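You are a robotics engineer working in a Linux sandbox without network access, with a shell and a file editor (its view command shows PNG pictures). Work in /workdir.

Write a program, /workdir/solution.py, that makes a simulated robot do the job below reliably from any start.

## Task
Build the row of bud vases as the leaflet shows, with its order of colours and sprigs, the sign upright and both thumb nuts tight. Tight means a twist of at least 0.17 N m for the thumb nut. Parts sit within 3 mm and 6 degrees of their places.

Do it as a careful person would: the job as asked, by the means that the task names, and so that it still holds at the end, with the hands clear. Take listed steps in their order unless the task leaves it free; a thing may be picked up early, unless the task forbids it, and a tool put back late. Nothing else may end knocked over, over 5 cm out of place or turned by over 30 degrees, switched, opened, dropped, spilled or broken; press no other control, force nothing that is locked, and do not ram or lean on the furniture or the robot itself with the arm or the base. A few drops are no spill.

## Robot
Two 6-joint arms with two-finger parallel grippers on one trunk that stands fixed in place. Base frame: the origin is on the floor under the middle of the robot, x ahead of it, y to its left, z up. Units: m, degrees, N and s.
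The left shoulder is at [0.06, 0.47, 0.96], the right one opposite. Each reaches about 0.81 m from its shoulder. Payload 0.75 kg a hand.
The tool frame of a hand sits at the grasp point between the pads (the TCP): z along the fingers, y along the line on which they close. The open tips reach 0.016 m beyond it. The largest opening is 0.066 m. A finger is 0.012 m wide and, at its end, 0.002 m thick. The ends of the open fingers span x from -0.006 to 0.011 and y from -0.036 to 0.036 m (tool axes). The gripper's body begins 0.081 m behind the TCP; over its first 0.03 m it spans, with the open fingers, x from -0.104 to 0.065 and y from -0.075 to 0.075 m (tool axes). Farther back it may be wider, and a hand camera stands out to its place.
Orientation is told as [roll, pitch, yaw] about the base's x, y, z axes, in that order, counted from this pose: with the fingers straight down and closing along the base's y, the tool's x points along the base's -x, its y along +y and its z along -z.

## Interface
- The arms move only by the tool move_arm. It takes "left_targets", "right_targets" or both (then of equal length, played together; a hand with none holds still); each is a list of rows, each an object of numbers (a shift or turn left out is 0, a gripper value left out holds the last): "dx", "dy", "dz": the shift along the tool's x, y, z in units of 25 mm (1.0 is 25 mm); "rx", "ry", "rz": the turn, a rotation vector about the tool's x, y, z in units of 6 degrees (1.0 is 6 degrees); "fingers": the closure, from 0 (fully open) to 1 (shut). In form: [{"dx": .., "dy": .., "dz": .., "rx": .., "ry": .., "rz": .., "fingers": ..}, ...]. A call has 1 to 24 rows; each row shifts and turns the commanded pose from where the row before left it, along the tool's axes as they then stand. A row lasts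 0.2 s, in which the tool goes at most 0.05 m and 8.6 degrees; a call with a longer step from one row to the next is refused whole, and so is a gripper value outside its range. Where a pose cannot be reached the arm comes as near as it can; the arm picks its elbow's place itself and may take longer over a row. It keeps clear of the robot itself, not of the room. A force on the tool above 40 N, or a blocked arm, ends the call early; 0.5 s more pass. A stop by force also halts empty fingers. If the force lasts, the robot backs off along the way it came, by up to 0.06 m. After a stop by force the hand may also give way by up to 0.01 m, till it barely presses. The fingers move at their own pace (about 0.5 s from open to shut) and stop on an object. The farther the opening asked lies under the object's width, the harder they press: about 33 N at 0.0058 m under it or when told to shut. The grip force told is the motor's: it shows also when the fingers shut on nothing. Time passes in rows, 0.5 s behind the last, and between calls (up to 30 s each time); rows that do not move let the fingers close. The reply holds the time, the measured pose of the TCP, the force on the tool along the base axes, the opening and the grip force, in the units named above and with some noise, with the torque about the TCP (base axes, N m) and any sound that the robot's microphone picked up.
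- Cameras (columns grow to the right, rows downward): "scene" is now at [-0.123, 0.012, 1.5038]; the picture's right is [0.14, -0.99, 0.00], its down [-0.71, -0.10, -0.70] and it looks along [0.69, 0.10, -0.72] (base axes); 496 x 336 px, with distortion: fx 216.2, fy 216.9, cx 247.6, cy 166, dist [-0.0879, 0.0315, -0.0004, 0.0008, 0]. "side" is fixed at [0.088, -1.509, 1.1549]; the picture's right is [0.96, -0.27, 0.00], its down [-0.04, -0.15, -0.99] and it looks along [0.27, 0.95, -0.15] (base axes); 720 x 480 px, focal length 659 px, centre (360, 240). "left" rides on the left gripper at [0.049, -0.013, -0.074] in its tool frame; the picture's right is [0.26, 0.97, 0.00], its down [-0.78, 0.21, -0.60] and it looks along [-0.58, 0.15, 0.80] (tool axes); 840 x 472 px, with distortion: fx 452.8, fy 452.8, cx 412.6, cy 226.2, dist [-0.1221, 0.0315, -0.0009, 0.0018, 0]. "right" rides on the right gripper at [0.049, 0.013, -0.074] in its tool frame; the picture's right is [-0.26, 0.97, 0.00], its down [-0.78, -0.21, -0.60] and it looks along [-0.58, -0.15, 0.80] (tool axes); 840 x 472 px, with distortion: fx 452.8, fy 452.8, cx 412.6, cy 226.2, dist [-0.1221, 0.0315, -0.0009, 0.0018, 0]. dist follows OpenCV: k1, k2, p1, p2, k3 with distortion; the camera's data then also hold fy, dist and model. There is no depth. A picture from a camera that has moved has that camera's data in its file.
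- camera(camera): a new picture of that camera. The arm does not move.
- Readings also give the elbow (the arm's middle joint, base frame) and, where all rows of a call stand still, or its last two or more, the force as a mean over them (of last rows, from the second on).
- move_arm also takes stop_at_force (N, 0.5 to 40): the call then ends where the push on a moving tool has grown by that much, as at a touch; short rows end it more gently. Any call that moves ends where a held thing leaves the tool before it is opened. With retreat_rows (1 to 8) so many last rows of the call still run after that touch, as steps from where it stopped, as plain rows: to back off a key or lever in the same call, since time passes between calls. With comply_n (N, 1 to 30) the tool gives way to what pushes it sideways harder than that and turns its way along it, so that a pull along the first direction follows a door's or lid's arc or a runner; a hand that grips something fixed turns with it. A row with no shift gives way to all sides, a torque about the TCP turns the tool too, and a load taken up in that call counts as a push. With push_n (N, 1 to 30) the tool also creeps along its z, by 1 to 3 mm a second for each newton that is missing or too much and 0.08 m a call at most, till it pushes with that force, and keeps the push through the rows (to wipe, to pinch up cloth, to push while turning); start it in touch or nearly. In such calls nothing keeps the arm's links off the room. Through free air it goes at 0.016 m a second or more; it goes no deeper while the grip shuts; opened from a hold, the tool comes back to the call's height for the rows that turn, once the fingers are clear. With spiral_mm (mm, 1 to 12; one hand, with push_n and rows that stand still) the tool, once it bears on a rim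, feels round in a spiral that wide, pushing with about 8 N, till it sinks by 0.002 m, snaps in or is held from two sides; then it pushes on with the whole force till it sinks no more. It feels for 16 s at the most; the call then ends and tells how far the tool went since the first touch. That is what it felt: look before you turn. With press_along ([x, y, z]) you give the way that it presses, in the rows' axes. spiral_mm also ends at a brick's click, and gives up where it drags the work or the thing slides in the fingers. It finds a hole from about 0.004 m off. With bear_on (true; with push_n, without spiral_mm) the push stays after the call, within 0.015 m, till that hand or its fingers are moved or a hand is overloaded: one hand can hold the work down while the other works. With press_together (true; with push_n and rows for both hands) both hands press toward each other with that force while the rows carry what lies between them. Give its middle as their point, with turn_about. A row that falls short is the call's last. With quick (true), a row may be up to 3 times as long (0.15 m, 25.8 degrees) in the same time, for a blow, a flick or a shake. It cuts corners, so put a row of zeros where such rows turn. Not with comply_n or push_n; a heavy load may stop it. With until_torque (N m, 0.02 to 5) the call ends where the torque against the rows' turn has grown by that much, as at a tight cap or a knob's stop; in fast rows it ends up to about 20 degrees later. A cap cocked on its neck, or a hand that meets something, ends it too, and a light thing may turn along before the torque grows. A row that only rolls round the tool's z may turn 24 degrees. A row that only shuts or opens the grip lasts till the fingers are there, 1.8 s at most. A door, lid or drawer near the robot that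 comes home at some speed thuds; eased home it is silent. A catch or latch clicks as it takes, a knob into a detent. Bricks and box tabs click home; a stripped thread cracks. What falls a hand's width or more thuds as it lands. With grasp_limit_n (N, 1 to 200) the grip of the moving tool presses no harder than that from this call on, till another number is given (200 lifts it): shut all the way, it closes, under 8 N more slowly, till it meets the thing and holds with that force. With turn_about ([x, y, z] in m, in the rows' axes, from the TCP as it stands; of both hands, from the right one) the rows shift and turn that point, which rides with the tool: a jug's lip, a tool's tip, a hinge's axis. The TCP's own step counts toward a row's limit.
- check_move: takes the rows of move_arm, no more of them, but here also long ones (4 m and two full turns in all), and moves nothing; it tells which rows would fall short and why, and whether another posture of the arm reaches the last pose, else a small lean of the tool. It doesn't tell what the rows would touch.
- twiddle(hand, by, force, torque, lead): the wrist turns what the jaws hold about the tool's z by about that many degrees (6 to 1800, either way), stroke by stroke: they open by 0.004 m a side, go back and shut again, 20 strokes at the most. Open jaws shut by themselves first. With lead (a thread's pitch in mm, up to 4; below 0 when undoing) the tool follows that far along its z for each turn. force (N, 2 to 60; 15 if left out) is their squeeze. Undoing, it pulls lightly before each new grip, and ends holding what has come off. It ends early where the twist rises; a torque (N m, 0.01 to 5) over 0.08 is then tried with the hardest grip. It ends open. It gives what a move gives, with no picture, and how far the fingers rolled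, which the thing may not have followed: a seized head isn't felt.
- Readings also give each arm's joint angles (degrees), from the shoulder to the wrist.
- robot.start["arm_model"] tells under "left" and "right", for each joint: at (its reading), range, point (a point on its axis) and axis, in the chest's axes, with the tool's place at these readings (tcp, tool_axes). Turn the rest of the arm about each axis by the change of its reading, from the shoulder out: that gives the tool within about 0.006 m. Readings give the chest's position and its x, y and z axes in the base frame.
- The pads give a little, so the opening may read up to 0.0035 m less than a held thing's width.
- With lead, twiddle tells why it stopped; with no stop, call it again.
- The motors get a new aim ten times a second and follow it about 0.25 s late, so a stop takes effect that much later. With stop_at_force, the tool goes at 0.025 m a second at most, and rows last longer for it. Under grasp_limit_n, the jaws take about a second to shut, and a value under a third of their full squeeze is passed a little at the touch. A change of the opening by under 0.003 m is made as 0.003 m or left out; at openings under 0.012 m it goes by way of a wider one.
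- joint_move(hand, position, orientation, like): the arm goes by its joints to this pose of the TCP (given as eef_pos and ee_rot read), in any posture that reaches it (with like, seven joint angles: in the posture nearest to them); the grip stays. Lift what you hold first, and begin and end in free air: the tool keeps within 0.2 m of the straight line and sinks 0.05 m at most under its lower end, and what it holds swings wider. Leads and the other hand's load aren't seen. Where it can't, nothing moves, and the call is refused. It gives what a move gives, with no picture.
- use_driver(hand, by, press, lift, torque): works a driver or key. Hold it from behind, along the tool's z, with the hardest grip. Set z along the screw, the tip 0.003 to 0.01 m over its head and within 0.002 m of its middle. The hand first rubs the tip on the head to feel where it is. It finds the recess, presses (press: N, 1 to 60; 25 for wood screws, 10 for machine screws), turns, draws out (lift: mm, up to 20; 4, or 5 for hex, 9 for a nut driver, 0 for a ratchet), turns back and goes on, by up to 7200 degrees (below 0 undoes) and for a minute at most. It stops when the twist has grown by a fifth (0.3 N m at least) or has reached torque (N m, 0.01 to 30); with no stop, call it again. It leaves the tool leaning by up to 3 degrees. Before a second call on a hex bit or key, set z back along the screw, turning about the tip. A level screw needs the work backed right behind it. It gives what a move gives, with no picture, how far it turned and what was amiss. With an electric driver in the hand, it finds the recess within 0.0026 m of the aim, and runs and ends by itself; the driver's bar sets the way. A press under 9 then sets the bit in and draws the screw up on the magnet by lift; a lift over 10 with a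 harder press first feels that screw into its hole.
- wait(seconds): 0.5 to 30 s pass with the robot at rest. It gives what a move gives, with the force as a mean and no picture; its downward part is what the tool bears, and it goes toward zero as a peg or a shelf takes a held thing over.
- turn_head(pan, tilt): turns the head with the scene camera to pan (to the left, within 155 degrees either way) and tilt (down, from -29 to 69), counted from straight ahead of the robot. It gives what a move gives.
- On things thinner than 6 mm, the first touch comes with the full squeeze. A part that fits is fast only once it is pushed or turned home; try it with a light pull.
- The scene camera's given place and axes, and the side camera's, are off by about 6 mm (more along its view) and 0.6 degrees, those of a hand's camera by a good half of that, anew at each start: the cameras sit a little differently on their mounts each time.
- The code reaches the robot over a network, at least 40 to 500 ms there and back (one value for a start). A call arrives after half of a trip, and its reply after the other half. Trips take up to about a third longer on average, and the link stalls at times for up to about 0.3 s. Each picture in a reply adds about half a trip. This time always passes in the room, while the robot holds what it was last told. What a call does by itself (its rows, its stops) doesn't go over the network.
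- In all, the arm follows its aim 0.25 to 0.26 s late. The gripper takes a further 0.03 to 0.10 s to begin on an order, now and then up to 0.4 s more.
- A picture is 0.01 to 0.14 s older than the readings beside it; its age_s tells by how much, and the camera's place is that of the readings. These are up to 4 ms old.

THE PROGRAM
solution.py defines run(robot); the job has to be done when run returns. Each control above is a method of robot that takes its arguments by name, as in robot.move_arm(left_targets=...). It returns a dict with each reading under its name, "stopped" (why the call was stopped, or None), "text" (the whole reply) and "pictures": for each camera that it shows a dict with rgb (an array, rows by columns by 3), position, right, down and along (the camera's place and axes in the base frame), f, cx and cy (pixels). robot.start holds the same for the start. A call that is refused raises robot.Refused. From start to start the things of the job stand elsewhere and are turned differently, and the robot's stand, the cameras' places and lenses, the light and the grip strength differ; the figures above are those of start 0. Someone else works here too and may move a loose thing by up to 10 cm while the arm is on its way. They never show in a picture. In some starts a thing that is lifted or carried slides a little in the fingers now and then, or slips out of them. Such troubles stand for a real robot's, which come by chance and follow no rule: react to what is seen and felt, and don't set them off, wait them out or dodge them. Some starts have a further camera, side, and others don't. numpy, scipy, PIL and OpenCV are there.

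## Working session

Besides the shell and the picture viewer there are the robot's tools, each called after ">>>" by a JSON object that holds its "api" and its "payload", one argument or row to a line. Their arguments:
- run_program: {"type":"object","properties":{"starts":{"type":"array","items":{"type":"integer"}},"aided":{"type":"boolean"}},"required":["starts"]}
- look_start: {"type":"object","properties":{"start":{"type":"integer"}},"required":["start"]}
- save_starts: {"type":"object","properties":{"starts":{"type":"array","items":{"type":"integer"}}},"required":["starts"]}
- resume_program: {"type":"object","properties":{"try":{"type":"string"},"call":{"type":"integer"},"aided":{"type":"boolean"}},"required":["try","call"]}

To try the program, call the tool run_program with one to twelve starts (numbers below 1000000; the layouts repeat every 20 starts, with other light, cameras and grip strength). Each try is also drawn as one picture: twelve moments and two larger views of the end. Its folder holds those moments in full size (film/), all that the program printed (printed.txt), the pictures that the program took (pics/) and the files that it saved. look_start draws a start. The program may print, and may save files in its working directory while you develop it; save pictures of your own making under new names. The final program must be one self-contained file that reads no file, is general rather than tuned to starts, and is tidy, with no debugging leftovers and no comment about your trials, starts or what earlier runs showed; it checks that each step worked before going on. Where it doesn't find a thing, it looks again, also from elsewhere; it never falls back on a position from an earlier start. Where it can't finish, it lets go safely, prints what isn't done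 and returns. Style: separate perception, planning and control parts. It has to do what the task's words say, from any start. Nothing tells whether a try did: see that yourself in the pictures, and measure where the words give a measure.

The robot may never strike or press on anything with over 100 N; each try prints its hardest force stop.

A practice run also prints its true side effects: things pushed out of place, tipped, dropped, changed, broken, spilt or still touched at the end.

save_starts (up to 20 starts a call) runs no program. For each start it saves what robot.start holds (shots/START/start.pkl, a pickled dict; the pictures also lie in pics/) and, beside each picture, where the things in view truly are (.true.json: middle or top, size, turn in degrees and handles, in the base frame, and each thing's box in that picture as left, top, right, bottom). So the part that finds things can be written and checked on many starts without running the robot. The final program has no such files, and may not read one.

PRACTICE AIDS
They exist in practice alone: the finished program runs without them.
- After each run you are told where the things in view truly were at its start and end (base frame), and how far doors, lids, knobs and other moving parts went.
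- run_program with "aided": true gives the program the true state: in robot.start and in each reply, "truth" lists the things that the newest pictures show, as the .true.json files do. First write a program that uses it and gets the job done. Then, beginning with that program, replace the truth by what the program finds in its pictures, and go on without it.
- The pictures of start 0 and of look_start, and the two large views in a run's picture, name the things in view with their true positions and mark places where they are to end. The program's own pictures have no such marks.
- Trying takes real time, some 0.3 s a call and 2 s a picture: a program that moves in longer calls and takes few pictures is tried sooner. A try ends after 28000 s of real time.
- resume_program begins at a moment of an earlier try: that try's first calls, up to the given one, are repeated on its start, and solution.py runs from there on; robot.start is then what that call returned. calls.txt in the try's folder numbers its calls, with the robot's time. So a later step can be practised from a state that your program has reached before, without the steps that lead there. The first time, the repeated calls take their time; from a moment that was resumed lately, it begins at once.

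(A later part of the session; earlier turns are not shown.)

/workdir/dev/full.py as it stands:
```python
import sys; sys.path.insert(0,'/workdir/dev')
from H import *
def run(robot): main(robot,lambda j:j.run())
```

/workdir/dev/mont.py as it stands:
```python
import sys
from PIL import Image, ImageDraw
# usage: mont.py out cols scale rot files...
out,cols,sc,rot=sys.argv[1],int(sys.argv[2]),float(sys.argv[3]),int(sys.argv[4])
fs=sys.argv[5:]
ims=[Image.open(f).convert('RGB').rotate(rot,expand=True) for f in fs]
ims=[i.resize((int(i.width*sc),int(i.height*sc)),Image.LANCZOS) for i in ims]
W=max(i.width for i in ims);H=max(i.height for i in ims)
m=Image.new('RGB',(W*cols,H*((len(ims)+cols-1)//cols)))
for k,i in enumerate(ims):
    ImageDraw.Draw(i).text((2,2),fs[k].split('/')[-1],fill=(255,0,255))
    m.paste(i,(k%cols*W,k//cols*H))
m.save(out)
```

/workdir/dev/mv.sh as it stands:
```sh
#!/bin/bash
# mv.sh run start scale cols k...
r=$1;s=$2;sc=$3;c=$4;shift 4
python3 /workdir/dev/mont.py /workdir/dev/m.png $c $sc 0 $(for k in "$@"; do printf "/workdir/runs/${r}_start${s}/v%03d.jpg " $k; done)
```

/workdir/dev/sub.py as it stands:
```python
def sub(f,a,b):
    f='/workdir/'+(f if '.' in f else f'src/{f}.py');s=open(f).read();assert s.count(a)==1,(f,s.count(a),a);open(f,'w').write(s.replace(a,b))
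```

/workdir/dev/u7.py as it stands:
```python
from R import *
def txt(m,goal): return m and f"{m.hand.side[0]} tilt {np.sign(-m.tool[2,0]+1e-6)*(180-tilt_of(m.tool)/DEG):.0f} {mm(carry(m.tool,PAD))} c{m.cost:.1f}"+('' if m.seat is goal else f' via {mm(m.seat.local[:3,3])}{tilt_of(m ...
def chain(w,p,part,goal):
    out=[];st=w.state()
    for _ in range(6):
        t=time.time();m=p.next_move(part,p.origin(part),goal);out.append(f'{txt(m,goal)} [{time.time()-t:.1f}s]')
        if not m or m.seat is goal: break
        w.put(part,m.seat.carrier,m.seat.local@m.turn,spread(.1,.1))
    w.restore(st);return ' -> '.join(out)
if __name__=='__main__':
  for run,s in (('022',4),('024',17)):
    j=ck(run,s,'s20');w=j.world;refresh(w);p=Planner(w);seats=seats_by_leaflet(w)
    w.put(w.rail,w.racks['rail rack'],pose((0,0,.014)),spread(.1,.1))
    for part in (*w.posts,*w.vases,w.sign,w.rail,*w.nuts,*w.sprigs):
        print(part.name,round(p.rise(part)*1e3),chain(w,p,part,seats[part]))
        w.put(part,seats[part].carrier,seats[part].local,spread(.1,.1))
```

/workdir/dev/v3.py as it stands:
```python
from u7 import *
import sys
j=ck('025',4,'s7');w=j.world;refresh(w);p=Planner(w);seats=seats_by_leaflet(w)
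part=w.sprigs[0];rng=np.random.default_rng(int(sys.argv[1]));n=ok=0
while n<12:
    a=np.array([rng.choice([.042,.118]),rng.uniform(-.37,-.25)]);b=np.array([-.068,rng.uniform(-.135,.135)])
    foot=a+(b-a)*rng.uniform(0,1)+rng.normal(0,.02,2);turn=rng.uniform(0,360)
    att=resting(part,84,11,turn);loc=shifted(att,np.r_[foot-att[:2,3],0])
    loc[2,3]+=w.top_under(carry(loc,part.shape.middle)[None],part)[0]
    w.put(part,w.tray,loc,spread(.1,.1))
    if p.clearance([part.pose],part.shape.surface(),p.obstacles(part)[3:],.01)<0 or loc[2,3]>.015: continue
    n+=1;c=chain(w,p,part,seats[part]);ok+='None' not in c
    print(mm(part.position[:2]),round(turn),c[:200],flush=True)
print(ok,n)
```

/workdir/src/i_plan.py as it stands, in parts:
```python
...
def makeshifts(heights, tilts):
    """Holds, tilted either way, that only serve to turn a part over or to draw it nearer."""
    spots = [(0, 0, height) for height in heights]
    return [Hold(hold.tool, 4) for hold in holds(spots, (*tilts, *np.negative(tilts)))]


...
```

```bash
cd /workdir/dev && cat > e2.py <<'E'
from sub import sub
sub('i_plan','makeshifts((90,), (50, 90, 125))','makeshifts((60, 90, 115), (50, 90, 125))')
sub('i_plan','''            if tool[2, 2] < -0.1 and abs(tool[2, 1]) < 0.3:
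''','''            if tool[2, 2] < -0.1 and abs(tool[2, 1]) < (0.65 if HANDLING[part.kind].slim else 0.3):
''')
E
python3 e2.py; (timeout 570 python3 v3.py 1 > o1.txt &  timeout 570 python3 v3.py 2 > o2.txt; wait); cat o1.txt o2.txt
```

```text
(556.9 -286.8) 94 None [24.6s]
(518.1 -82.7) 331 None [24.9s]
(520.0 -42.7) 12 r tilt 125 (-0.0 0.0 115.0) c17.9 via (-193.2 -94.5 -4.0)84 [24.2s] -> r tilt 76 (0.0 -0.0 108.0) c2.7 [1.0s]
(506.3 -107.0) 56 r tilt 125 (-0.0 0.0 115.0) c16.1 via (-193.2 -94.5 -4.0)84 [24.6s] -> r tilt 76 (0.0 -0.0 108.0) c2.7 [1.0s]
(535.4 -340.4) 271 None [24.4s]
(564.7 -124.4) 341 r tilt 125 (0.0 0.0 90.0) c17.1 via (-193.2 -94.5 -4.0)84 [24.4s] -> r tilt 76 (0.0 0.0 108.0) c2.7 [1.1s]
(630.0 -154.8) 57 None [24.5s]
(556.2 -182.8) 1 None [24.1s]
(542.3 -110.7) 327 r tilt 125 (0.0 -0.0 115.0) c14.0 via (-193.2 -94.5 -4.0)84 [24.1s] -> r tilt 76 (0.0 -0.0 108.0) c2.7 [0.9s]
(500.2 -51.4) 353 None [24.4s]
(530.4 -141.4) 274 r tilt 90 (0.0 0.0 115.0) c17.1 via (-294.0 -94.5 -4.0)84 [26.2s] -> l tilt 45 (0.0 0.0 108.0) c2.1 [1.0s]
(536.4 -156.9) 271 r tilt 60 (-0.0 0.0 108.0) c11.2 [1.0s]
6 12
(672.4 -253.6) 68 None [24.2s]
(506.7 -145.9) 67 None [25.0s]
(541.2 -67.3) 351 r tilt 125 (-0.0 -0.0 115.0) c15.4 via (-193.2 -94.5 -4.0)84 [24.6s] -> r tilt 76 (0.0 0.0 108.0) c2.7 [1.0s]
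(507.8 52.9) 330 r tilt 90 (-0.0 0.0 115.0) c21.2 via (-294.0 -94.5 -4.0)84 [24.7s] -> l tilt 45 (0.0 0.0 108.0) c2.1 [1.0s]
(584.3 -201.6) 39 r tilt 125 (-0.0 0.0 115.0) c16.4 via (-193.2 -94.5 -4.0)84 [24.5s] -> r tilt 76 (0.0 0.0 108.0) c2.7 [1.1s]
(564.8 -193.6) 47 None [25.1s]
(539.5 -8.6) 5 None [24.8s]
(551.4 -78.1) 37 r tilt 125 (0.0 0.0 90.0) c15.8 via (-193.2 -94.5 -4.0)84 [24.8s] -> r tilt 76 (0.0 0.0 108.0) c2.7 [0.9s]
(574.7 -80.7) 2 None [23.8s]
(508.5 -134.8) 348 None [24.8s]
(532.2 -67.7) 58 l tilt 68 (0.0 0.0 114.0) c9.7 [0.8s]
(586.5 -173.2) 55 r tilt 125 (0.0 0.0 115.0) c13.9 via (-193.2 -94.5 -4.0)84 [25.3s] -> r tilt 76 (0.0 0.0 108.0) c2.7 [1.0s]
6 12
```

```bash
cd /workdir && cp dev/full.py solution.py && mkdir -p dev/snap/030 && cp src/*.py dev/snap/030/ && cat dev/br.sh && df -h /workdir | tail -1 && du -sh runs
```

```text
#!/bin/bash
# br.sh run : brief of all starts
for d in /workdir/runs/$1_start*; do echo "--- $d"; grep -E '^(#|EX|SETB|DROP|FAILED|REPLAN|TRACK|LOST|REFU|agree|exam|Trace|end|[A-Za-z]*Error)|twists|opening' $d/log.txt | grep -v "torque grew" | cut -c1-${2:-170}; done
/dev/vda        252G  6.5G   75G   8% /
5.0G	runs
```

>>> {"api": "run_program", "payload": {
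  "starts": [120,121,122,123,124,125,126,127,128,129,130,131]
}}

```text
start 120: the program ran to its end; ended at 1271 s after 516 calls; force stops 1, the hardest at 45 N; side effects: none; picture: runs/030_start120/film.png
truly, at the start (base frame, m): vase stand base middle [0.457, 0.022, 0.761], turned -90.0 degrees; square post middle [0.492, -0.243, 0.799], turned -90.0 degrees; square post middle [0.492, -0.323, 0.799], turned -90.0 degrees; red bud vase middle [0.582, 0.277, 0.796], turned -90.0 degrees; money plant sprig middle [0.656, -0.235, 0.835], turned -90.0 degrees; orange bud vase middle [0.497, 0.277, 0.796], turned -40.0 degrees; yellow silk flower middle [0.58, -0.231, 0.824], turned -90.0 degrees; white bud vase middle [0.582, 0.342, 0.796], turned 10.0 degrees; money plant sprig middle [0.656, -0.295, 0.835], turned -90.0 degrees; green bud vase middle [0.497, 0.407, 0.796], turned 60.0 degrees; yellow silk flower middle [0.58, -0.291, 0.824], turned -90.0 degrees; blue bud vase middle [0.582, 0.407, 0.796], turned 110.0 degrees; money plant sprig middle [0.656, -0.355, 0.835], turned -90.0 degrees; purple bud vase middle [0.497, 0.342, 0.796], turned 160.0 degrees; yellow silk flower middle [0.58, -0.351, 0.824], turned -90.0 degrees; neck rail middle [0.587, 0.022, 0.768], turned -90.0 degrees
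truly, at the end (base frame, m): vase stand base middle [0.477, -0.106, 0.761], turned -87.0 degrees; square post middle [0.24, 0.582, 0.773], turned 110.0 degrees; square post middle [0.497, -0.284, 0.805], turned -88.0 degrees; red bud vase middle [0.482, 0.029, 0.811], turned -129.0 degrees; money plant sprig middle [0.685, -0.315, 0.835], turned -88.0 degrees; orange bud vase middle [0.485, -0.024, 0.811], turned -52.0 degrees; yellow silk flower middle [0.608, -0.313, 0.824], turned -88.0 degrees; white bud vase middle [0.464, -0.088, 0.813], turned -40.0 degrees; money plant sprig middle [0.687, -0.375, 0.835], turned -87.0 degrees; green bud vase middle [0.467, -0.151, 0.792], turned -72.0 degrees; yellow silk flower middle [0.61, -0.373, 0.824], turned -88.0 degrees; blue bud vase middle [0.468, -0.2, 0.795], turned 106.0 degrees; money plant sprig middle [0.689, -0.435, 0.835], turned -87.0 degrees; purple bud vase middle [0.462, -0.242, 0.792], turned 73.0 degrees; yellow silk flower middle [0.612, -0.433, 0.824], turned -88.0 degrees; neck rail middle [0.269, 0.412, 0.759], turned -68.0 degrees
start the left nut: stopped in row 21 (left hand): the force on the tool passed its limit at 45 N (the readings are from after the stop)
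start the left nut: the left hand did not get where it was sent
start the left nut: the nut has left the fingers
start the left nut: the tray is not where it is thought to be
start the left nut: the tray is not where it is thought to be
start the left nut: the tray is not where it is thought to be
start the left nut: there is no way to grip the nut
start the left nut: there is no way to grip the nut
start the left nut: there is no way to grip the nut
NOT DONE: start the left nut; start the right nut; tighten the right nut; tighten the left nut; place the money plant sprig; place the money plant sprig; place the money plant sprig; place the flower sprig; place the flower sprig; place the flower sprig; check the whole

start 121: the program ran to its end; ended at 2077 s after 852 calls; force stops 0; side effects: none; picture: runs/030_start121/film.png
truly, at the start (base frame, m): vase stand base middle [0.457, 0.022, 0.761], turned -90.0 degrees; square post middle [0.492, -0.243, 0.799], turned -90.0 degrees; square post middle [0.492, -0.323, 0.799], turned -90.0 degrees; red bud vase middle [0.582, 0.277, 0.796], turned -90.0 degrees; money plant sprig middle [0.656, -0.235, 0.835], turned -90.0 degrees; orange bud vase middle [0.497, 0.277, 0.796], turned -40.0 degrees; yellow silk flower middle [0.58, -0.231, 0.824], turned -90.0 degrees; white bud vase middle [0.582, 0.342, 0.796], turned 10.0 degrees; money plant sprig middle [0.656, -0.295, 0.835], turned -90.0 degrees; green bud vase middle [0.497, 0.407, 0.796], turned 60.0 degrees; yellow silk flower middle [0.58, -0.291, 0.824], turned -90.0 degrees; blue bud vase middle [0.582, 0.407, 0.796], turned 110.0 degrees; money plant sprig middle [0.656, -0.355, 0.835], turned -90.0 degrees; purple bud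 vase middle [0.497, 0.342, 0.796], turned 160.0 degrees; yellow silk flower middle [0.58, -0.351, 0.824], turned -90.0 degrees; neck rail middle [0.587, 0.022, 0.768], turned -90.0 degrees
truly, at the end (base frame, m): vase stand base middle [0.457, 0.021, 0.761], turned -90.0 degrees; square post middle [0.469, 0.198, 0.805], turned 87.0 degrees; square post middle [0.468, -0.156, 0.805], turned -93.0 degrees; red bud vase middle [0.47, 0.156, 0.811], turned -119.0 degrees; money plant sprig middle [0.462, -0.064, 0.856], turned -159.0 degrees; orange bud vase middle [0.47, 0.102, 0.811], turned -56.0 degrees; yellow silk flower middle [0.47, -0.114, 0.845], turned -74.0 degrees; white bud vase middle [0.47, 0.049, 0.811], turned -36.0 degrees; money plant sprig middle [0.468, 0.043, 0.856], turned -144.0 degrees; green bud vase middle [0.469, -0.006, 0.811], turned -32.0 degrees; yellow silk flower middle [0.472, -0.007, 0.845], turned -164.0 degrees; blue bud vase middle [0.469, -0.059, 0.811], turned 4.0 degrees; money plant sprig middle [0.468, 0.148, 0.856], turned -133.0 degrees; purple bud vase middle [0.468, -0.114, 0.811], turned 42.0 degrees; yellow silk flower middle [0.473, 0.102, 0.845], turned -168.0 degrees; neck rail middle [0.469, 0.021, 0.843], turned -90.0 degrees
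a nut is tight: it took 0.24 N m
a nut is tight: it took 0.26 N m
place the money plant sprig: something holds the right hand up
done

start 122: the program ran to its end; ended at 2028 s after 912 calls; force stops 0; side effects: none; picture: runs/030_start122/film.png
truly, at the start (base frame, m): vase stand base middle [0.457, 0.022, 0.761], turned -90.0 degrees; square post middle [0.492, -0.243, 0.799], turned -90.0 degrees; square post middle [0.492, -0.323, 0.799], turned -90.0 degrees; red bud vase middle [0.582, 0.277, 0.796], turned -90.0 degrees; money plant sprig middle [0.656, -0.235, 0.835], turned -90.0 degrees; orange bud vase middle [0.497, 0.277, 0.796], turned -40.0 degrees; yellow silk flower middle [0.58, -0.231, 0.824], turned -90.0 degrees; white bud vase middle [0.582, 0.342, 0.796], turned 10.0 degrees; money plant sprig middle [0.656, -0.295, 0.835], turned -90.0 degrees; green bud vase middle [0.497, 0.407, 0.796], turned 60.0 degrees; yellow silk flower middle [0.58, -0.291, 0.824], turned -90.0 degrees; blue bud vase middle [0.582, 0.407, 0.796], turned 110.0 degrees; money plant sprig middle [0.656, -0.355, 0.835], turned -90.0 degrees; purple bud vase middle [0.497, 0.342, 0.796], turned 160.0 degrees; yellow silk flower middle [0.58, -0.351, 0.824], turned -90.0 degrees; neck rail middle [0.587, 0.022, 0.768], turned -90.0 degrees
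truly, at the end (base frame, m): vase stand base middle [0.456, 0.021, 0.761], turned -90.0 degrees; square post middle [0.469, 0.199, 0.805], turned 88.0 degrees; square post middle [0.468, -0.156, 0.805], turned -92.0 degrees; red bud vase middle [0.469, 0.157, 0.811], turned -122.0 degrees; money plant sprig middle [0.462, -0.064, 0.856], turned -176.0 degrees; orange bud vase middle [0.469, 0.102, 0.811], turned -56.0 degrees; yellow silk flower middle [0.466, -0.116, 0.845], turned -87.0 degrees; white bud vase middle [0.468, 0.049, 0.811], turned -28.0 degrees; money plant sprig middle [0.466, 0.042, 0.856], turned -144.0 degrees; green bud vase middle [0.468, -0.006, 0.811], turned 47.0 degrees; yellow silk flower middle [0.47, -0.007, 0.845], turned 175.0 degrees; blue bud vase middle [0.467, -0.059, 0.811], turned 81.0 degrees; money plant sprig middle [0.467, 0.149, 0.856], turned -131.0 degrees; purple bud vase middle [0.467, -0.114, 0.811], turned -171.0 degrees; yellow silk flower middle [0.47, 0.099, 0.845], turned -171.0 degrees; neck rail middle [0.468, 0.021, 0.843], turned -90.0 degrees
start the right nut: the nut has not taken the thread
a nut is tight: it took 0.24 N m
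tighten the left nut: something holds the left hand up
a nut is tight: it took 0.22 N m
done

start 123: the program ran to its end; ended at 2078 s after 923 calls; force stops 0; side effects: none; picture: runs/030_start123/film.png
truly, at the start (base frame, m): vase stand base middle [0.457, 0.022, 0.761], turned -90.0 degrees; square post middle [0.492, -0.243, 0.799], turned -90.0 degrees; square post middle [0.492, -0.323, 0.799], turned -90.0 degrees; red bud vase middle [0.582, 0.277, 0.796], turned -90.0 degrees; money plant sprig middle [0.656, -0.235, 0.835], turned -90.0 degrees; orange bud vase middle [0.497, 0.277, 0.796], turned -40.0 degrees; yellow silk flower middle [0.58, -0.231, 0.824], turned -90.0 degrees; white bud vase middle [0.582, 0.342, 0.796], turned 10.0 degrees; money plant sprig middle [0.656, -0.295, 0.835], turned -90.0 degrees; green bud vase middle [0.497, 0.407, 0.796], turned 60.0 degrees; yellow silk flower middle [0.58, -0.291, 0.824], turned -90.0 degrees; blue bud vase middle [0.582, 0.407, 0.796], turned 110.0 degrees; money plant sprig middle [0.656, -0.355, 0.835], turned -90.0 degrees; purple bud vase middle [0.497, 0.342, 0.796], turned 160.0 degrees; yellow silk flower middle [0.58, -0.351, 0.824], turned -90.0 degrees; neck rail middle [0.587, 0.022, 0.768], turned -90.0 degrees
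truly, at the end (base frame, m): vase stand base middle [0.456, 0.022, 0.761], turned -90.0 degrees; square post middle [0.468, 0.199, 0.805], turned 88.0 degrees; square post middle [0.467, -0.155, 0.805], turned -93.0 degrees; red bud vase middle [0.468, 0.156, 0.811], turned -134.0 degrees; money plant sprig middle [0.471, -0.063, 0.856], turned -99.0 degrees; orange bud vase middle [0.468, 0.103, 0.811], turned -73.0 degrees; yellow silk flower middle [0.466, -0.115, 0.845], turned -95.0 degrees; white bud vase middle [0.468, 0.048, 0.811], turned -36.0 degrees; money plant sprig middle [0.472, 0.042, 0.856], turned -92.0 degrees; green bud vase middle [0.468, -0.005, 0.811], turned 49.0 degrees; yellow silk flower middle [0.47, -0.007, 0.845], turned -158.0 degrees; blue bud vase middle [0.467, -0.058, 0.811], turned 4.0 degrees; money plant sprig middle [0.465, 0.149, 0.856], turned -131.0 degrees; purple bud vase middle [0.468, -0.113, 0.811], turned 40.0 degrees; yellow silk flower middle [0.471, 0.102, 0.845], turned -168.0 degrees; neck rail middle [0.468, 0.021, 0.843], turned -90.0 degrees
a nut is tight: it took 0.22 N m
a nut is tight: it took 0.26 N m
place the flower sprig: something holds the right hand up
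done

start 124: the program ran to its end; ended at 1972 s after 903 calls; force stops 0; side effects: none; picture: runs/030_start124/film.png
truly, at the start (base frame, m): vase stand base middle [0.457, 0.022, 0.761], turned -90.0 degrees; square post middle [0.492, -0.243, 0.799], turned -90.0 degrees; square post middle [0.492, -0.323, 0.799], turned -90.0 degrees; red bud vase middle [0.582, 0.277, 0.796], turned -90.0 degrees; money plant sprig middle [0.656, -0.235, 0.835], turned -90.0 degrees; orange bud vase middle [0.497, 0.277, 0.796], turned -40.0 degrees; yellow silk flower middle [0.58, -0.231, 0.824], turned -90.0 degrees; white bud vase middle [0.582, 0.342, 0.796], turned 10.0 degrees; money plant sprig middle [0.656, -0.295, 0.835], turned -90.0 degrees; green bud vase middle [0.497, 0.407, 0.796], turned 60.0 degrees; yellow silk flower middle [0.58, -0.291, 0.824], turned -90.0 degrees; blue bud vase middle [0.582, 0.407, 0.796], turned 110.0 degrees; money plant sprig middle [0.656, -0.355, 0.835], turned -90.0 degrees; purple bud vase middle [0.497, 0.342, 0.796], turned 160.0 degrees; yellow silk flower middle [0.58, -0.351, 0.824], turned -90.0 degrees; neck rail middle [0.587, 0.022, 0.768], turned -90.0 degrees
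truly, at the end (base frame, m): vase stand base middle [0.459, 0.022, 0.761], turned -90.0 degrees; square post middle [0.47, 0.199, 0.805], turned 88.0 degrees; square post middle [0.471, -0.155, 0.805], turned -92.0 degrees; red bud vase middle [0.471, 0.157, 0.811], turned -130.0 degrees; money plant sprig middle [0.467, -0.066, 0.856], turned -115.0 degrees; orange bud vase middle [0.471, 0.103, 0.811], turned -66.0 degrees; yellow silk flower middle [0.468, -0.111, 0.845], turned -85.0 degrees; white bud vase middle [0.471, 0.049, 0.811], turned -37.0 degrees; money plant sprig middle [0.473, 0.047, 0.856], turned -107.0 degrees; green bud vase middle [0.471, -0.005, 0.811], turned 49.0 degrees; yellow silk flower middle [0.473, -0.007, 0.845], turned 161.0 degrees; blue bud vase middle [0.471, -0.059, 0.811], turned 82.0 degrees; money plant sprig middle [0.467, 0.15, 0.856], turned -133.0 degrees; purple bud vase middle [0.47, -0.113, 0.811], turned -171.0 degrees; yellow silk flower middle [0.469, 0.1, 0.845], turned -173.0 degrees; neck rail middle [0.471, 0.022, 0.843], turned -90.0 degrees
a nut is tight: it took 0.24 N m
a nut is tight: it took 0.24 N m
done

start 125: the program ran to its end; ended at 2008 s after 916 calls; force stops 0; side effects: none; picture: runs/030_start125/film.png
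truly, at the start (base frame, m): vase stand base middle [0.457, 0.022, 0.761], turned -90.0 degrees; square post middle [0.492, -0.243, 0.799], turned -90.0 degrees; square post middle [0.492, -0.323, 0.799], turned -90.0 degrees; red bud vase middle [0.582, 0.277, 0.796], turned -90.0 degrees; money plant sprig middle [0.656, -0.235, 0.835], turned -90.0 degrees; orange bud vase middle [0.497, 0.277, 0.796], turned -40.0 degrees; yellow silk flower middle [0.58, -0.231, 0.824], turned -90.0 degrees; white bud vase middle [0.582, 0.342, 0.796], turned 10.0 degrees; money plant sprig middle [0.656, -0.295, 0.835], turned -90.0 degrees; green bud vase middle [0.497, 0.407, 0.796], turned 60.0 degrees; yellow silk flower middle [0.58, -0.291, 0.824], turned -90.0 degrees; blue bud vase middle [0.582, 0.407, 0.796], turned 110.0 degrees; money plant sprig middle [0.656, -0.355, 0.835], turned -90.0 degrees; purple bud vase middle [0.497, 0.342, 0.796], turned 160.0 degrees; yellow silk flower middle [0.58, -0.351, 0.824], turned -90.0 degrees; neck rail middle [0.587, 0.022, 0.768], turned -90.0 degrees
truly, at the end (base frame, m): vase stand base middle [0.458, 0.023, 0.761], turned -90.0 degrees; square post middle [0.469, 0.2, 0.805], turned 88.0 degrees; square post middle [0.47, -0.154, 0.805], turned -92.0 degrees; red bud vase middle [0.469, 0.158, 0.811], turned -113.0 degrees; money plant sprig middle [0.471, -0.06, 0.856], turned -106.0 degrees; orange bud vase middle [0.469, 0.104, 0.811], turned -69.0 degrees; yellow silk flower middle [0.472, -0.113, 0.845], turned -94.0 degrees; white bud vase middle [0.469, 0.05, 0.811], turned -21.0 degrees; money plant sprig middle [0.467, 0.042, 0.856], turned -122.0 degrees; green bud vase middle [0.469, -0.003,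 0.811], turned -38.0 degrees; yellow silk flower middle [0.471, -0.005, 0.845], turned 177.0 degrees; blue bud vase middle [0.469, -0.058, 0.811], turned 1.0 degrees; money plant sprig middle [0.468, 0.151, 0.856], turned -121.0 degrees; purple bud vase middle [0.469, -0.112, 0.811], turned 70.0 degrees; yellow silk flower middle [0.471, 0.103, 0.845], turned -170.0 degrees; neck rail middle [0.469, 0.022, 0.843], turned -90.0 degrees
place the red vase: stopped in row 5 (left hand): the held thing left the tool
place the orange vase: stopped in row 5 (left hand): the held thing left the tool
a nut is tight: it took 0.24 N m
a nut is tight: it took 0.22 N m
done

start 126: the program ran to its end; ended at 932 s after 407 calls; force stops 0; side effects: none; picture: runs/030_start126/film.png
truly, at the start (base frame, m): vase stand base middle [0.457, 0.022, 0.761], turned -90.0 degrees; square post middle [0.492, -0.243, 0.799], turned -90.0 degrees; square post middle [0.492, -0.323, 0.799], turned -90.0 degrees; red bud vase middle [0.582, 0.277, 0.796], turned -90.0 degrees; money plant sprig middle [0.656, -0.235, 0.835], turned -90.0 degrees; orange bud vase middle [0.497, 0.277, 0.796], turned -40.0 degrees; yellow silk flower middle [0.58, -0.231, 0.824], turned -90.0 degrees; white bud vase middle [0.582, 0.342, 0.796], turned 10.0 degrees; money plant sprig middle [0.656, -0.295, 0.835], turned -90.0 degrees; green bud vase middle [0.497, 0.407, 0.796], turned 60.0 degrees; yellow silk flower middle [0.58, -0.291, 0.824], turned -90.0 degrees; blue bud vase middle [0.582, 0.407, 0.796], turned 110.0 degrees; money plant sprig middle [0.656, -0.355, 0.835], turned -90.0 degrees; purple bud vase middle [0.497, 0.342, 0.796], turned 160.0 degrees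; yellow silk flower middle [0.58, -0.351, 0.824], turned -90.0 degrees; neck rail middle [0.587, 0.022, 0.768], turned -90.0 degrees
truly, at the end (base frame, m): vase stand base middle [0.457, 0.022, 0.761], turned -90.0 degrees; square post middle [0.469, 0.199, 0.805], turned 91.0 degrees; square post middle [0.469, -0.155, 0.805], turned -90.0 degrees; red bud vase middle [0.468, 0.157, 0.811], turned -128.0 degrees; money plant sprig middle [0.656, -0.235, 0.835], turned -90.0 degrees; orange bud vase middle [0.469, 0.102, 0.811], turned -56.0 degrees; yellow silk flower middle [0.58, -0.231, 0.824], turned -90.0 degrees; white bud vase middle [0.469, 0.05, 0.811], turned -36.0 degrees; money plant sprig middle [0.656, -0.295, 0.835], turned -90.0 degrees; green bud vase middle [0.47, -0.006, 0.811], turned -32.0 degrees; yellow silk flower middle [0.58, -0.291, 0.824], turned -90.0 degrees; blue bud vase middle [0.575, 0.496, 0.76], turned -135.0 degrees; money plant sprig middle [0.656, -0.355, 0.835], turned -90.0 degrees; purple bud vase middle [0.497, 0.342, 0.796], turned 160.0 degrees; yellow silk flower middle [0.58, -0.351, 0.824], turned -90.0 degrees; neck rail middle [0.587, 0.022, 0.768], turned -90.0 degrees
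place the red vase: stopped in row 4 (left hand): the held thing left the tool
place the blue vase: stopped in row 9 (left hand): the held thing left the tool
place the blue vase: there is no way to grip the blue vase
place the blue vase: there is no way to grip the blue vase
place the blue vase: there is no way to grip the blue vase
place the blue vase: there is no way to grip the blue vase
place the blue vase: there is no way to grip the blue vase
place the blue vase: there is no way to grip the blue vase
place the blue vase: there is no way to grip the blue vase
place the blue vase: there is no way to grip the blue vase
NOT DONE: place the blue vase; place the purple vase; place the sign; place the rail; start the left nut; start the right nut; tighten the right nut; tighten the left nut; place the money plant sprig; place the money plant sprig; place the money plant sprig; place the flower sprig; place the flower sprig; place the flower sprig; check the whole

start 127: the program ran to its end; ended at 2235 s after 869 calls; force stops 0; side effects: none; picture: runs/030_start127/film.png
truly, at the start (base frame, m): vase stand base middle [0.457, 0.022, 0.761], turned -90.0 degrees; square post middle [0.492, -0.243, 0.799], turned -90.0 degrees; square post middle [0.492, -0.323, 0.799], turned -90.0 degrees; red bud vase middle [0.582, 0.277, 0.796], turned -90.0 degrees; money plant sprig middle [0.656, -0.235, 0.835], turned -90.0 degrees; orange bud vase middle [0.497, 0.277, 0.796], turned -40.0 degrees; yellow silk flower middle [0.58, -0.231, 0.824], turned -90.0 degrees; white bud vase middle [0.582, 0.342, 0.796], turned 10.0 degrees; money plant sprig middle [0.656, -0.295, 0.835], turned -90.0 degrees; green bud vase middle [0.497, 0.407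, 0.796], turned 60.0 degrees; yellow silk flower middle [0.58, -0.291, 0.824], turned -90.0 degrees; blue bud vase middle [0.582, 0.407, 0.796], turned 110.0 degrees; money plant sprig middle [0.656, -0.355, 0.835], turned -90.0 degrees; purple bud vase middle [0.497, 0.342, 0.796], turned 160.0 degrees; yellow silk flower middle [0.58, -0.351, 0.824], turned -90.0 degrees; neck rail middle [0.587, 0.022, 0.768], turned -90.0 degrees
truly, at the end (base frame, m): vase stand base middle [0.469, 0.026, 0.761], turned -88.0 degrees; square post middle [0.476, 0.203, 0.805], turned 90.0 degrees; square post middle [0.486, -0.151, 0.805], turned -90.0 degrees; red bud vase middle [0.478, 0.161, 0.811], turned -103.0 degrees; money plant sprig middle [0.482, -0.06, 0.856], turned -152.0 degrees; orange bud vase middle [0.479, 0.107, 0.811], turned -69.0 degrees; yellow silk flower middle [0.488, -0.11, 0.845], turned -162.0 degrees; white bud vase middle [0.48, 0.054, 0.811], turned -30.0 degrees; money plant sprig middle [0.481, 0.047, 0.856], turned -127.0 degrees; green bud vase middle [0.482, -0.001, 0.811], turned 55.0 degrees; yellow silk flower middle [0.484, -0.001, 0.845], turned -153.0 degrees; blue bud vase middle [0.483, -0.054, 0.811], turned 86.0 degrees; money plant sprig middle [0.477, 0.154, 0.856], turned -128.0 degrees; purple bud vase middle [0.485, -0.109, 0.811], turned -161.0 degrees; yellow silk flower middle [0.482, 0.108, 0.845], turned -174.0 degrees; neck rail middle [0.481, 0.026, 0.843], turned -89.0 degrees
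a nut is tight: it took 0.26 N m
a nut is tight: it took 0.26 N m
place the money plant sprig: the fingers did not close on the money plant sprig
done

start 128: the program ran to its end; ended at 2314 s after 1079 calls; force stops 0; side effects: none; picture: runs/030_start128/film.png
truly, at the start (base frame, m): vase stand base middle [0.457, 0.022, 0.761], turned -90.0 degrees; square post middle [0.492, -0.243, 0.799], turned -90.0 degrees; square post middle [0.492, -0.323, 0.799], turned -90.0 degrees; red bud vase middle [0.582, 0.277, 0.796], turned -90.0 degrees; money plant sprig middle [0.656, -0.235, 0.835], turned -90.0 degrees; orange bud vase middle [0.497, 0.277, 0.796], turned -40.0 degrees; yellow silk flower middle [0.58, -0.231, 0.824], turned -90.0 degrees; white bud vase middle [0.582, 0.342, 0.796], turned 10.0 degrees; money plant sprig middle [0.656, -0.295, 0.835], turned -90.0 degrees; green bud vase middle [0.497, 0.407, 0.796], turned 60.0 degrees; yellow silk flower middle [0.58, -0.291, 0.824], turned -90.0 degrees; blue bud vase middle [0.582, 0.407, 0.796], turned 110.0 degrees; money plant sprig middle [0.656, -0.355, 0.835], turned -90.0 degrees; purple bud vase middle [0.497, 0.342, 0.796], turned 160.0 degrees; yellow silk flower middle [0.58, -0.351, 0.824], turned -90.0 degrees; neck rail middle [0.587, 0.022, 0.768], turned -90.0 degrees
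truly, at the end (base frame, m): vase stand base middle [0.455, 0.023, 0.761], turned -90.0 degrees; square post middle [0.468, 0.2, 0.805], turned 88.0 degrees; square post middle [0.466, -0.155, 0.805], turned -92.0 degrees; red bud vase middle [0.469, 0.157, 0.811], turned -133.0 degrees; money plant sprig middle [0.464, -0.062, 0.856], turned -177.0 degrees; orange bud vase middle [0.468, 0.103, 0.811], turned -55.0 degrees; yellow silk flower middle [0.468, -0.114, 0.845], turned -149.0 degrees; white bud vase middle [0.467, 0.05, 0.811], turned -36.0 degrees; money plant sprig middle [0.464, 0.043, 0.856], turned -148.0 degrees; green bud vase middle [0.467, -0.005, 0.811], turned -16.0 degrees; yellow silk flower middle [0.468, -0.007, 0.845], turned -179.0 degrees; blue bud vase middle [0.466, -0.058, 0.811], turned 82.0 degrees; money plant sprig middle [0.468, 0.15, 0.856], turned -132.0 degrees; purple bud vase middle [0.466, -0.112, 0.811], turned -171.0 degrees; yellow silk flower middle [0.468, 0.101, 0.845], turned -174.0 degrees; neck rail middle [0.467, 0.021, 0.843], turned -91.0 degrees
a nut is tight: it took 0.18 N m
tighten the left nut: something holds the left hand up
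tighten the left nut: the nut is not tight, and is seen 0.5 mm above the rail
a nut is tight: it took 0.2 N m
done

start 129: the program ran to its end; ended at 2223 s after 1076 calls; force stops 0; side effects: none; picture: runs/030_start129/film.png
truly, at the start (base frame, m): vase stand base middle [0.457, 0.022, 0.761], turned -90.0 degrees; square post middle [0.492, -0.243, 0.799], turned -90.0 degrees; square post middle [0.492, -0.323, 0.799], turned -90.0 degrees; red bud vase middle [0.582, 0.277, 0.796], turned -90.0 degrees; money plant sprig middle [0.656, -0.235, 0.835], turned -90.0 degrees; orange bud vase middle [0.497, 0.277, 0.796], turned -40.0 degrees; yellow silk flower middle [0.58, -0.231, 0.824], turned -90.0 degrees; white bud vase middle [0.582, 0.342, 0.796], turned 10.0 degrees; money plant sprig middle [0.656, -0.295, 0.835], turned -90.0 degrees; green bud vase middle [0.497, 0.407, 0.796], turned 60.0 degrees; yellow silk flower middle [0.58, -0.291, 0.824], turned -90.0 degrees; blue bud vase middle [0.582, 0.407, 0.796], turned 110.0 degrees; money plant sprig middle [0.656, -0.355, 0.835], turned -90.0 degrees; purple bud vase middle [0.497, 0.342, 0.796], turned 160.0 degrees; yellow silk flower middle [0.58, -0.351, 0.824], turned -90.0 degrees; neck rail middle [0.587, 0.022, 0.768], turned -90.0 degrees
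truly, at the end (base frame, m): vase stand base middle [0.456, 0.022, 0.761], turned -90.0 degrees; square post middle [0.469, 0.199, 0.805], turned 88.0 degrees; square post middle [0.468, -0.156, 0.805], turned -91.0 degrees; red bud vase middle [0.47, 0.156, 0.811], turned -114.0 degrees; money plant sprig middle [0.463, -0.065, 0.856], turned -159.0 degrees; orange bud vase middle [0.469, 0.102, 0.811], turned -68.0 degrees; yellow silk flower middle [0.471, -0.115, 0.845], turned -47.0 degrees; white bud vase middle [0.469, 0.048, 0.811], turned -47.0 degrees; money plant sprig middle [0.468, 0.042, 0.856], turned -141.0 degrees; green bud vase middle [0.468, -0.005, 0.811], turned -36.0 degrees; yellow silk flower middle [0.47, -0.007, 0.845], turned -77.0 degrees; blue bud vase middle [0.468, -0.06, 0.811], turned 1.0 degrees; money plant sprig middle [0.467, 0.149, 0.856], turned -132.0 degrees; purple bud vase middle [0.468, -0.113, 0.811], turned 69.0 degrees; yellow silk flower middle [0.472, 0.101, 0.845], turned -167.0 degrees; neck rail middle [0.469, 0.021, 0.843], turned -90.0 degrees
start the right nut: the nut has not taken the thread
tighten the right nut: the nut is not tight, and is seen 0.7 mm above the rail
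a nut is tight: it took 0.22 N m
tighten the left nut: something holds the left hand up
a nut is tight: it took 0.2 N m
place the money plant sprig: stopped in row 7 (right hand): the held thing left the tool
done

start 130: the program ran to its end; ended at 1937 s after 868 calls; force stops 0; side effects: none; picture: runs/030_start130/film.png
truly, at the start (base frame, m): vase stand base middle [0.457, 0.022, 0.761], turned -90.0 degrees; square post middle [0.492, -0.243, 0.799], turned -90.0 degrees; square post middle [0.492, -0.323, 0.799], turned -90.0 degrees; red bud vase middle [0.582, 0.277, 0.796], turned -90.0 degrees; money plant sprig middle [0.656, -0.235, 0.835], turned -90.0 degrees; orange bud vase middle [0.497, 0.277, 0.796], turned -40.0 degrees; yellow silk flower middle [0.58, -0.231, 0.824], turned -90.0 degrees; white bud vase middle [0.582, 0.342, 0.796], turned 10.0 degrees; money plant sprig middle [0.656, -0.295, 0.835], turned -90.0 degrees; green bud vase middle [0.497, 0.407, 0.796], turned 60.0 degrees; yellow silk flower middle [0.58, -0.291, 0.824], turned -90.0 degrees; blue bud vase middle [0.582, 0.407, 0.796], turned 110.0 degrees; money plant sprig middle [0.656, -0.355, 0.835], turned -90.0 degrees; purple bud vase middle [0.497, 0.342, 0.796], turned 160.0 degrees; yellow silk flower middle [0.58, -0.351, 0.824], turned -90.0 degrees; neck rail middle [0.587, 0.022, 0.768], turned -90.0 degrees
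truly, at the end (base frame, m): vase stand base middle [0.456, 0.022, 0.761], turned -90.0 degrees; square post middle [0.468, 0.199, 0.805], turned 88.0 degrees; square post middle [0.467, -0.155, 0.805], turned -93.0 degrees; red bud vase middle [0.468, 0.157, 0.811], turned -134.0 degrees; money plant sprig middle [0.463, -0.063, 0.856], turned -116.0 degrees; orange bud vase middle [0.468, 0.102, 0.811], turned -57.0 degrees; yellow silk flower middle [0.466, -0.111, 0.845], turned -91.0 degrees; white bud vase middle [0.468, 0.048, 0.811], turned -36.0 degrees; money plant sprig middle [0.465, 0.047, 0.856], turned -119.0 degrees; green bud vase middle [0.468, -0.005, 0.811], turned -33.0 degrees; yellow silk flower middle [0.468, -0.008, 0.845], turned 161.0 degrees; blue bud vase middle [0.467, -0.059, 0.811], turned 5.0 degrees; money plant sprig middle [0.466, 0.149, 0.856], turned -131.0 degrees; purple bud vase middle [0.468, -0.113, 0.811], turned 41.0 degrees; yellow silk flower middle [0.465, 0.103, 0.845], turned -177.0 degrees; neck rail middle [0.468, 0.021, 0.843], turned -90.0 degrees
a nut is tight: it took 0.24 N m
a nut is tight: it took 0.26 N m
done

start 131: the program ran to its end; ended at 1437 s after 494 calls; force stops 0; side effects: none; picture: runs/030_start131/film.png
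truly, at the start (base frame, m): vase stand base middle [0.45, 0.024, 0.761], turned -90.0 degrees; square post middle [0.486, -0.241, 0.799], turned -90.0 degrees; square post middle [0.486, -0.321, 0.799], turned -90.0 degrees; red bud vase middle [0.575, 0.28, 0.796], turned -90.0 degrees; money plant sprig middle [0.65, -0.233, 0.835], turned -90.0 degrees; orange bud vase middle [0.49, 0.279, 0.796], turned -40.0 degrees; yellow silk flower middle [0.574, -0.228, 0.824], turned -90.0 degrees; white bud vase middle [0.575, 0.345, 0.796], turned 10.0 degrees; money plant sprig middle [0.65, -0.293, 0.835], turned -90.0 degrees; green bud vase middle [0.49, 0.409, 0.796], turned 60.0 degrees; yellow silk flower middle [0.574, -0.288, 0.824], turned -90.0 degrees; blue bud vase middle [0.575, 0.41, 0.796], turned 110.0 degrees; money plant sprig middle [0.65, -0.353, 0.835], turned -90.0 degrees; purple bud vase middle [0.49, 0.344, 0.796], turned 160.0 degrees; yellow silk flower middle [0.574, -0.348, 0.824], turned -90.0 degrees; neck rail middle [0.58, 0.025, 0.768], turned -90.0 degrees
truly, at the end (base frame, m): vase stand base middle [0.451, 0.024, 0.761], turned -90.0 degrees; square post middle [0.463, 0.201, 0.805], turned 90.0 degrees; square post middle [0.463, -0.153, 0.805], turned -90.0 degrees; red bud vase middle [0.463, 0.159, 0.811], turned -112.0 degrees; money plant sprig middle [0.65, -0.233, 0.835], turned -90.0 degrees; orange bud vase middle [0.463, 0.106, 0.811], turned -67.0 degrees; yellow silk flower middle [0.574, -0.228, 0.824], turned -90.0 degrees; white bud vase middle [0.464, 0.051, 0.811], turned -23.0 degrees; money plant sprig middle [0.65, -0.293, 0.835], turned -90.0 degrees; green bud vase middle [0.463, -0.002, 0.811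], turned 51.0 degrees; yellow silk flower middle [0.574, -0.288, 0.824], turned -90.0 degrees; blue bud vase middle [0.463, -0.056, 0.811], turned 81.0 degrees; money plant sprig middle [0.65, -0.353, 0.835], turned -90.0 degrees; purple bud vase middle [0.463, -0.111, 0.811], turned 160.0 degrees; yellow silk flower middle [0.574, -0.348, 0.824], turned -90.0 degrees; neck rail middle [0.465, 0.024, 0.843], turned -90.0 degrees
start the left nut: stopped in row 10 (right hand): the held thing left the tool
start the left nut: there is no way to grip the nut
start the left nut: there is no way to grip the nut
start the left nut: there is no way to grip the nut
start the left nut: there is no way to grip the nut
start the left nut: there is no way to grip the nut
start the left nut: there is no way to grip the nut
start the left nut: there is no way to grip the nut
start the left nut: there is no way to grip the nut
NOT DONE: start the left nut; start the right nut; tighten the right nut; tighten the left nut; place the money plant sprig; place the money plant sprig; place the money plant sprig; place the flower sprig; place the flower sprig; place the flower sprig; check the whole
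```

```bash
cd /workdir && grep -A45 "== s11" runs/030_start120/log.txt | cut -c1-200
```

```text
== s11 call 335 t 723.7
nut right tilt 0 (-1.9 -0.5 9.5) (417.4 -317.9 746.4) via table
  v95 #340 r 
  v96 #342 r 
  v97 #347 r 
   hold 0.0222 (-0.1 -0.4 -0.2)(0.2 0.2 -0.1) nut:86,75,63 tray:25,88,97
  v98 #349 r 
   hold 0.0222 (-0.1 -0.5 -0.2)(0.3 0.1 -0.1) nut:86,74,58 tray:29,88,98
  v99 #352 r 
   hold 0.0218 (-0.1 -0.5 -0.2)(0.3 0.1 -0.1) nut:85,84,68 tray:46,82,91
   at (4.6 0.9)
  v100 #355 r 
   hold 0.0218 (-0.1 -0.5 -0.2)(0.3 0.2 -0.1) nut:85,81,64 tray:40,84,50
   in (-1.9 2.2)
  v101 #358 r 
   released (0.2 -3.0 -0.2)(0.1 -0.1 0.0) nut:101,79,97
nut left tilt 0 (0.5 1.9 9.5) (331.7 -0.9 740.2) 
  v102 #364 l nut:105,40,94
  v103 #366 l 
  v104 #371 l 
   hold 0.0226 (2.5 -0.4 -2.2)(-0.4 -12.4 0.0) nut:95,81,76 post:0,0,50
  v105 #373 l 
   hold 0.0226 (2.6 -0.5 -2.2)(-0.7 -12.8 0.0) nut:94,78,74 post:0,0,50
REPLAN (True, False)
  v106 #376 l 
   hold 0.0226 (-0.0 0.0 0.1)(-0.3 0.1 -0.1) nut:93,83,62 post:0,0,50
  v107 #379 r 
   hold 0.0226 (-0.0 -0.0 0.1)(-0.3 0.1 -0.1) nut:6,87,50 post:48,80,24
   at (4.9 0.4)
   wiggle (4.5 0.8)
   at (4.9 0.9)
   wiggle (4.6 0.7)
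  v108 #389 l 
   hold 0.0222 (-1.6 0.3 1.6)(-0.3 -0.3 -0.1) nut:92,77,62 post:0,0,50
   in (3.1 0.8)
  v109 #391 l 
   hold 0.0222 (-2.6 0.5 3.4)(-0.2 -0.6 -0.1) nut:95,82,62 post:0,0,50
  v110 #393 r 
   hold 0.0222 (-2.8 0.4 3.7)(-0.2 -0.8 -0.1) nut:12,73,50 post:50,74,24
REPLAN (False, True)
#397 move_arm stopped in row 21 (left hand): the force on the tool passed its limit at 45 N (the readings are from after the stop); the commanded pose is now the measured one {'stops so far': '1, the 
SETBACK start the left nut stopped in row 21 (left hand): the force on the tool passed its limit at 45 N (the readings are from after the stop) 397
== x397 call 397 t 881.9
#398 joint_move None {'stops so far': '1, the hardest at 45 N'}
#399 move_arm None {'stops so far': '1, the hardest at 45 N'}
SETBACK start the left nut the left hand did not get where it was sent 399
```

```bash
cd /workdir && dev/mv.sh 030 120 0.62 3 101 102 103 104 106 107 108 109 110; grep -A32 "== s11" runs/030_start121/log.txt | grep -v "^  v" | tail -12 | cut -c1-150
```

```text
   hold 0.0223 (1.1 -0.3 0.3)(0.2 0.5 0.1) nut:89,85,67 tray:46,85,50
   in (-2.2 1.1)
   released (-1.6 -1.0 -0.2)(0.1 -0.1 0.0) nut:106,81,98
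nut left tilt 0 (0.0 2.0 9.5) (331.3 -2.1 741.8) 
   hold 0.023 (0.8 -0.3 1.5)(-0.1 -0.0 0.1) nut:89,75,72 post:0,0,50
   hold 0.023 (0.6 -0.3 1.8)(-0.1 -0.2 0.1) nut:91,73,71 post:0,0,50
   hold 0.023 (0.6 -0.3 1.9)(-0.1 -0.2 0.1) nut:91,81,65 post:13,46,50
   at (4.7 0.6)
   hold 0.023 (0.5 -0.4 2.0)(-0.2 0.0 0.2) nut:90,78,65 post:14,76,61
   in (0.6 2.2)
   on stud (1.0 0.8)
   stroke (6.0 0.0) (0.6 1.0 19.6) 0.0223 rail (12.8 -0.1 88.9)(0.0 0.0 0.3)
```

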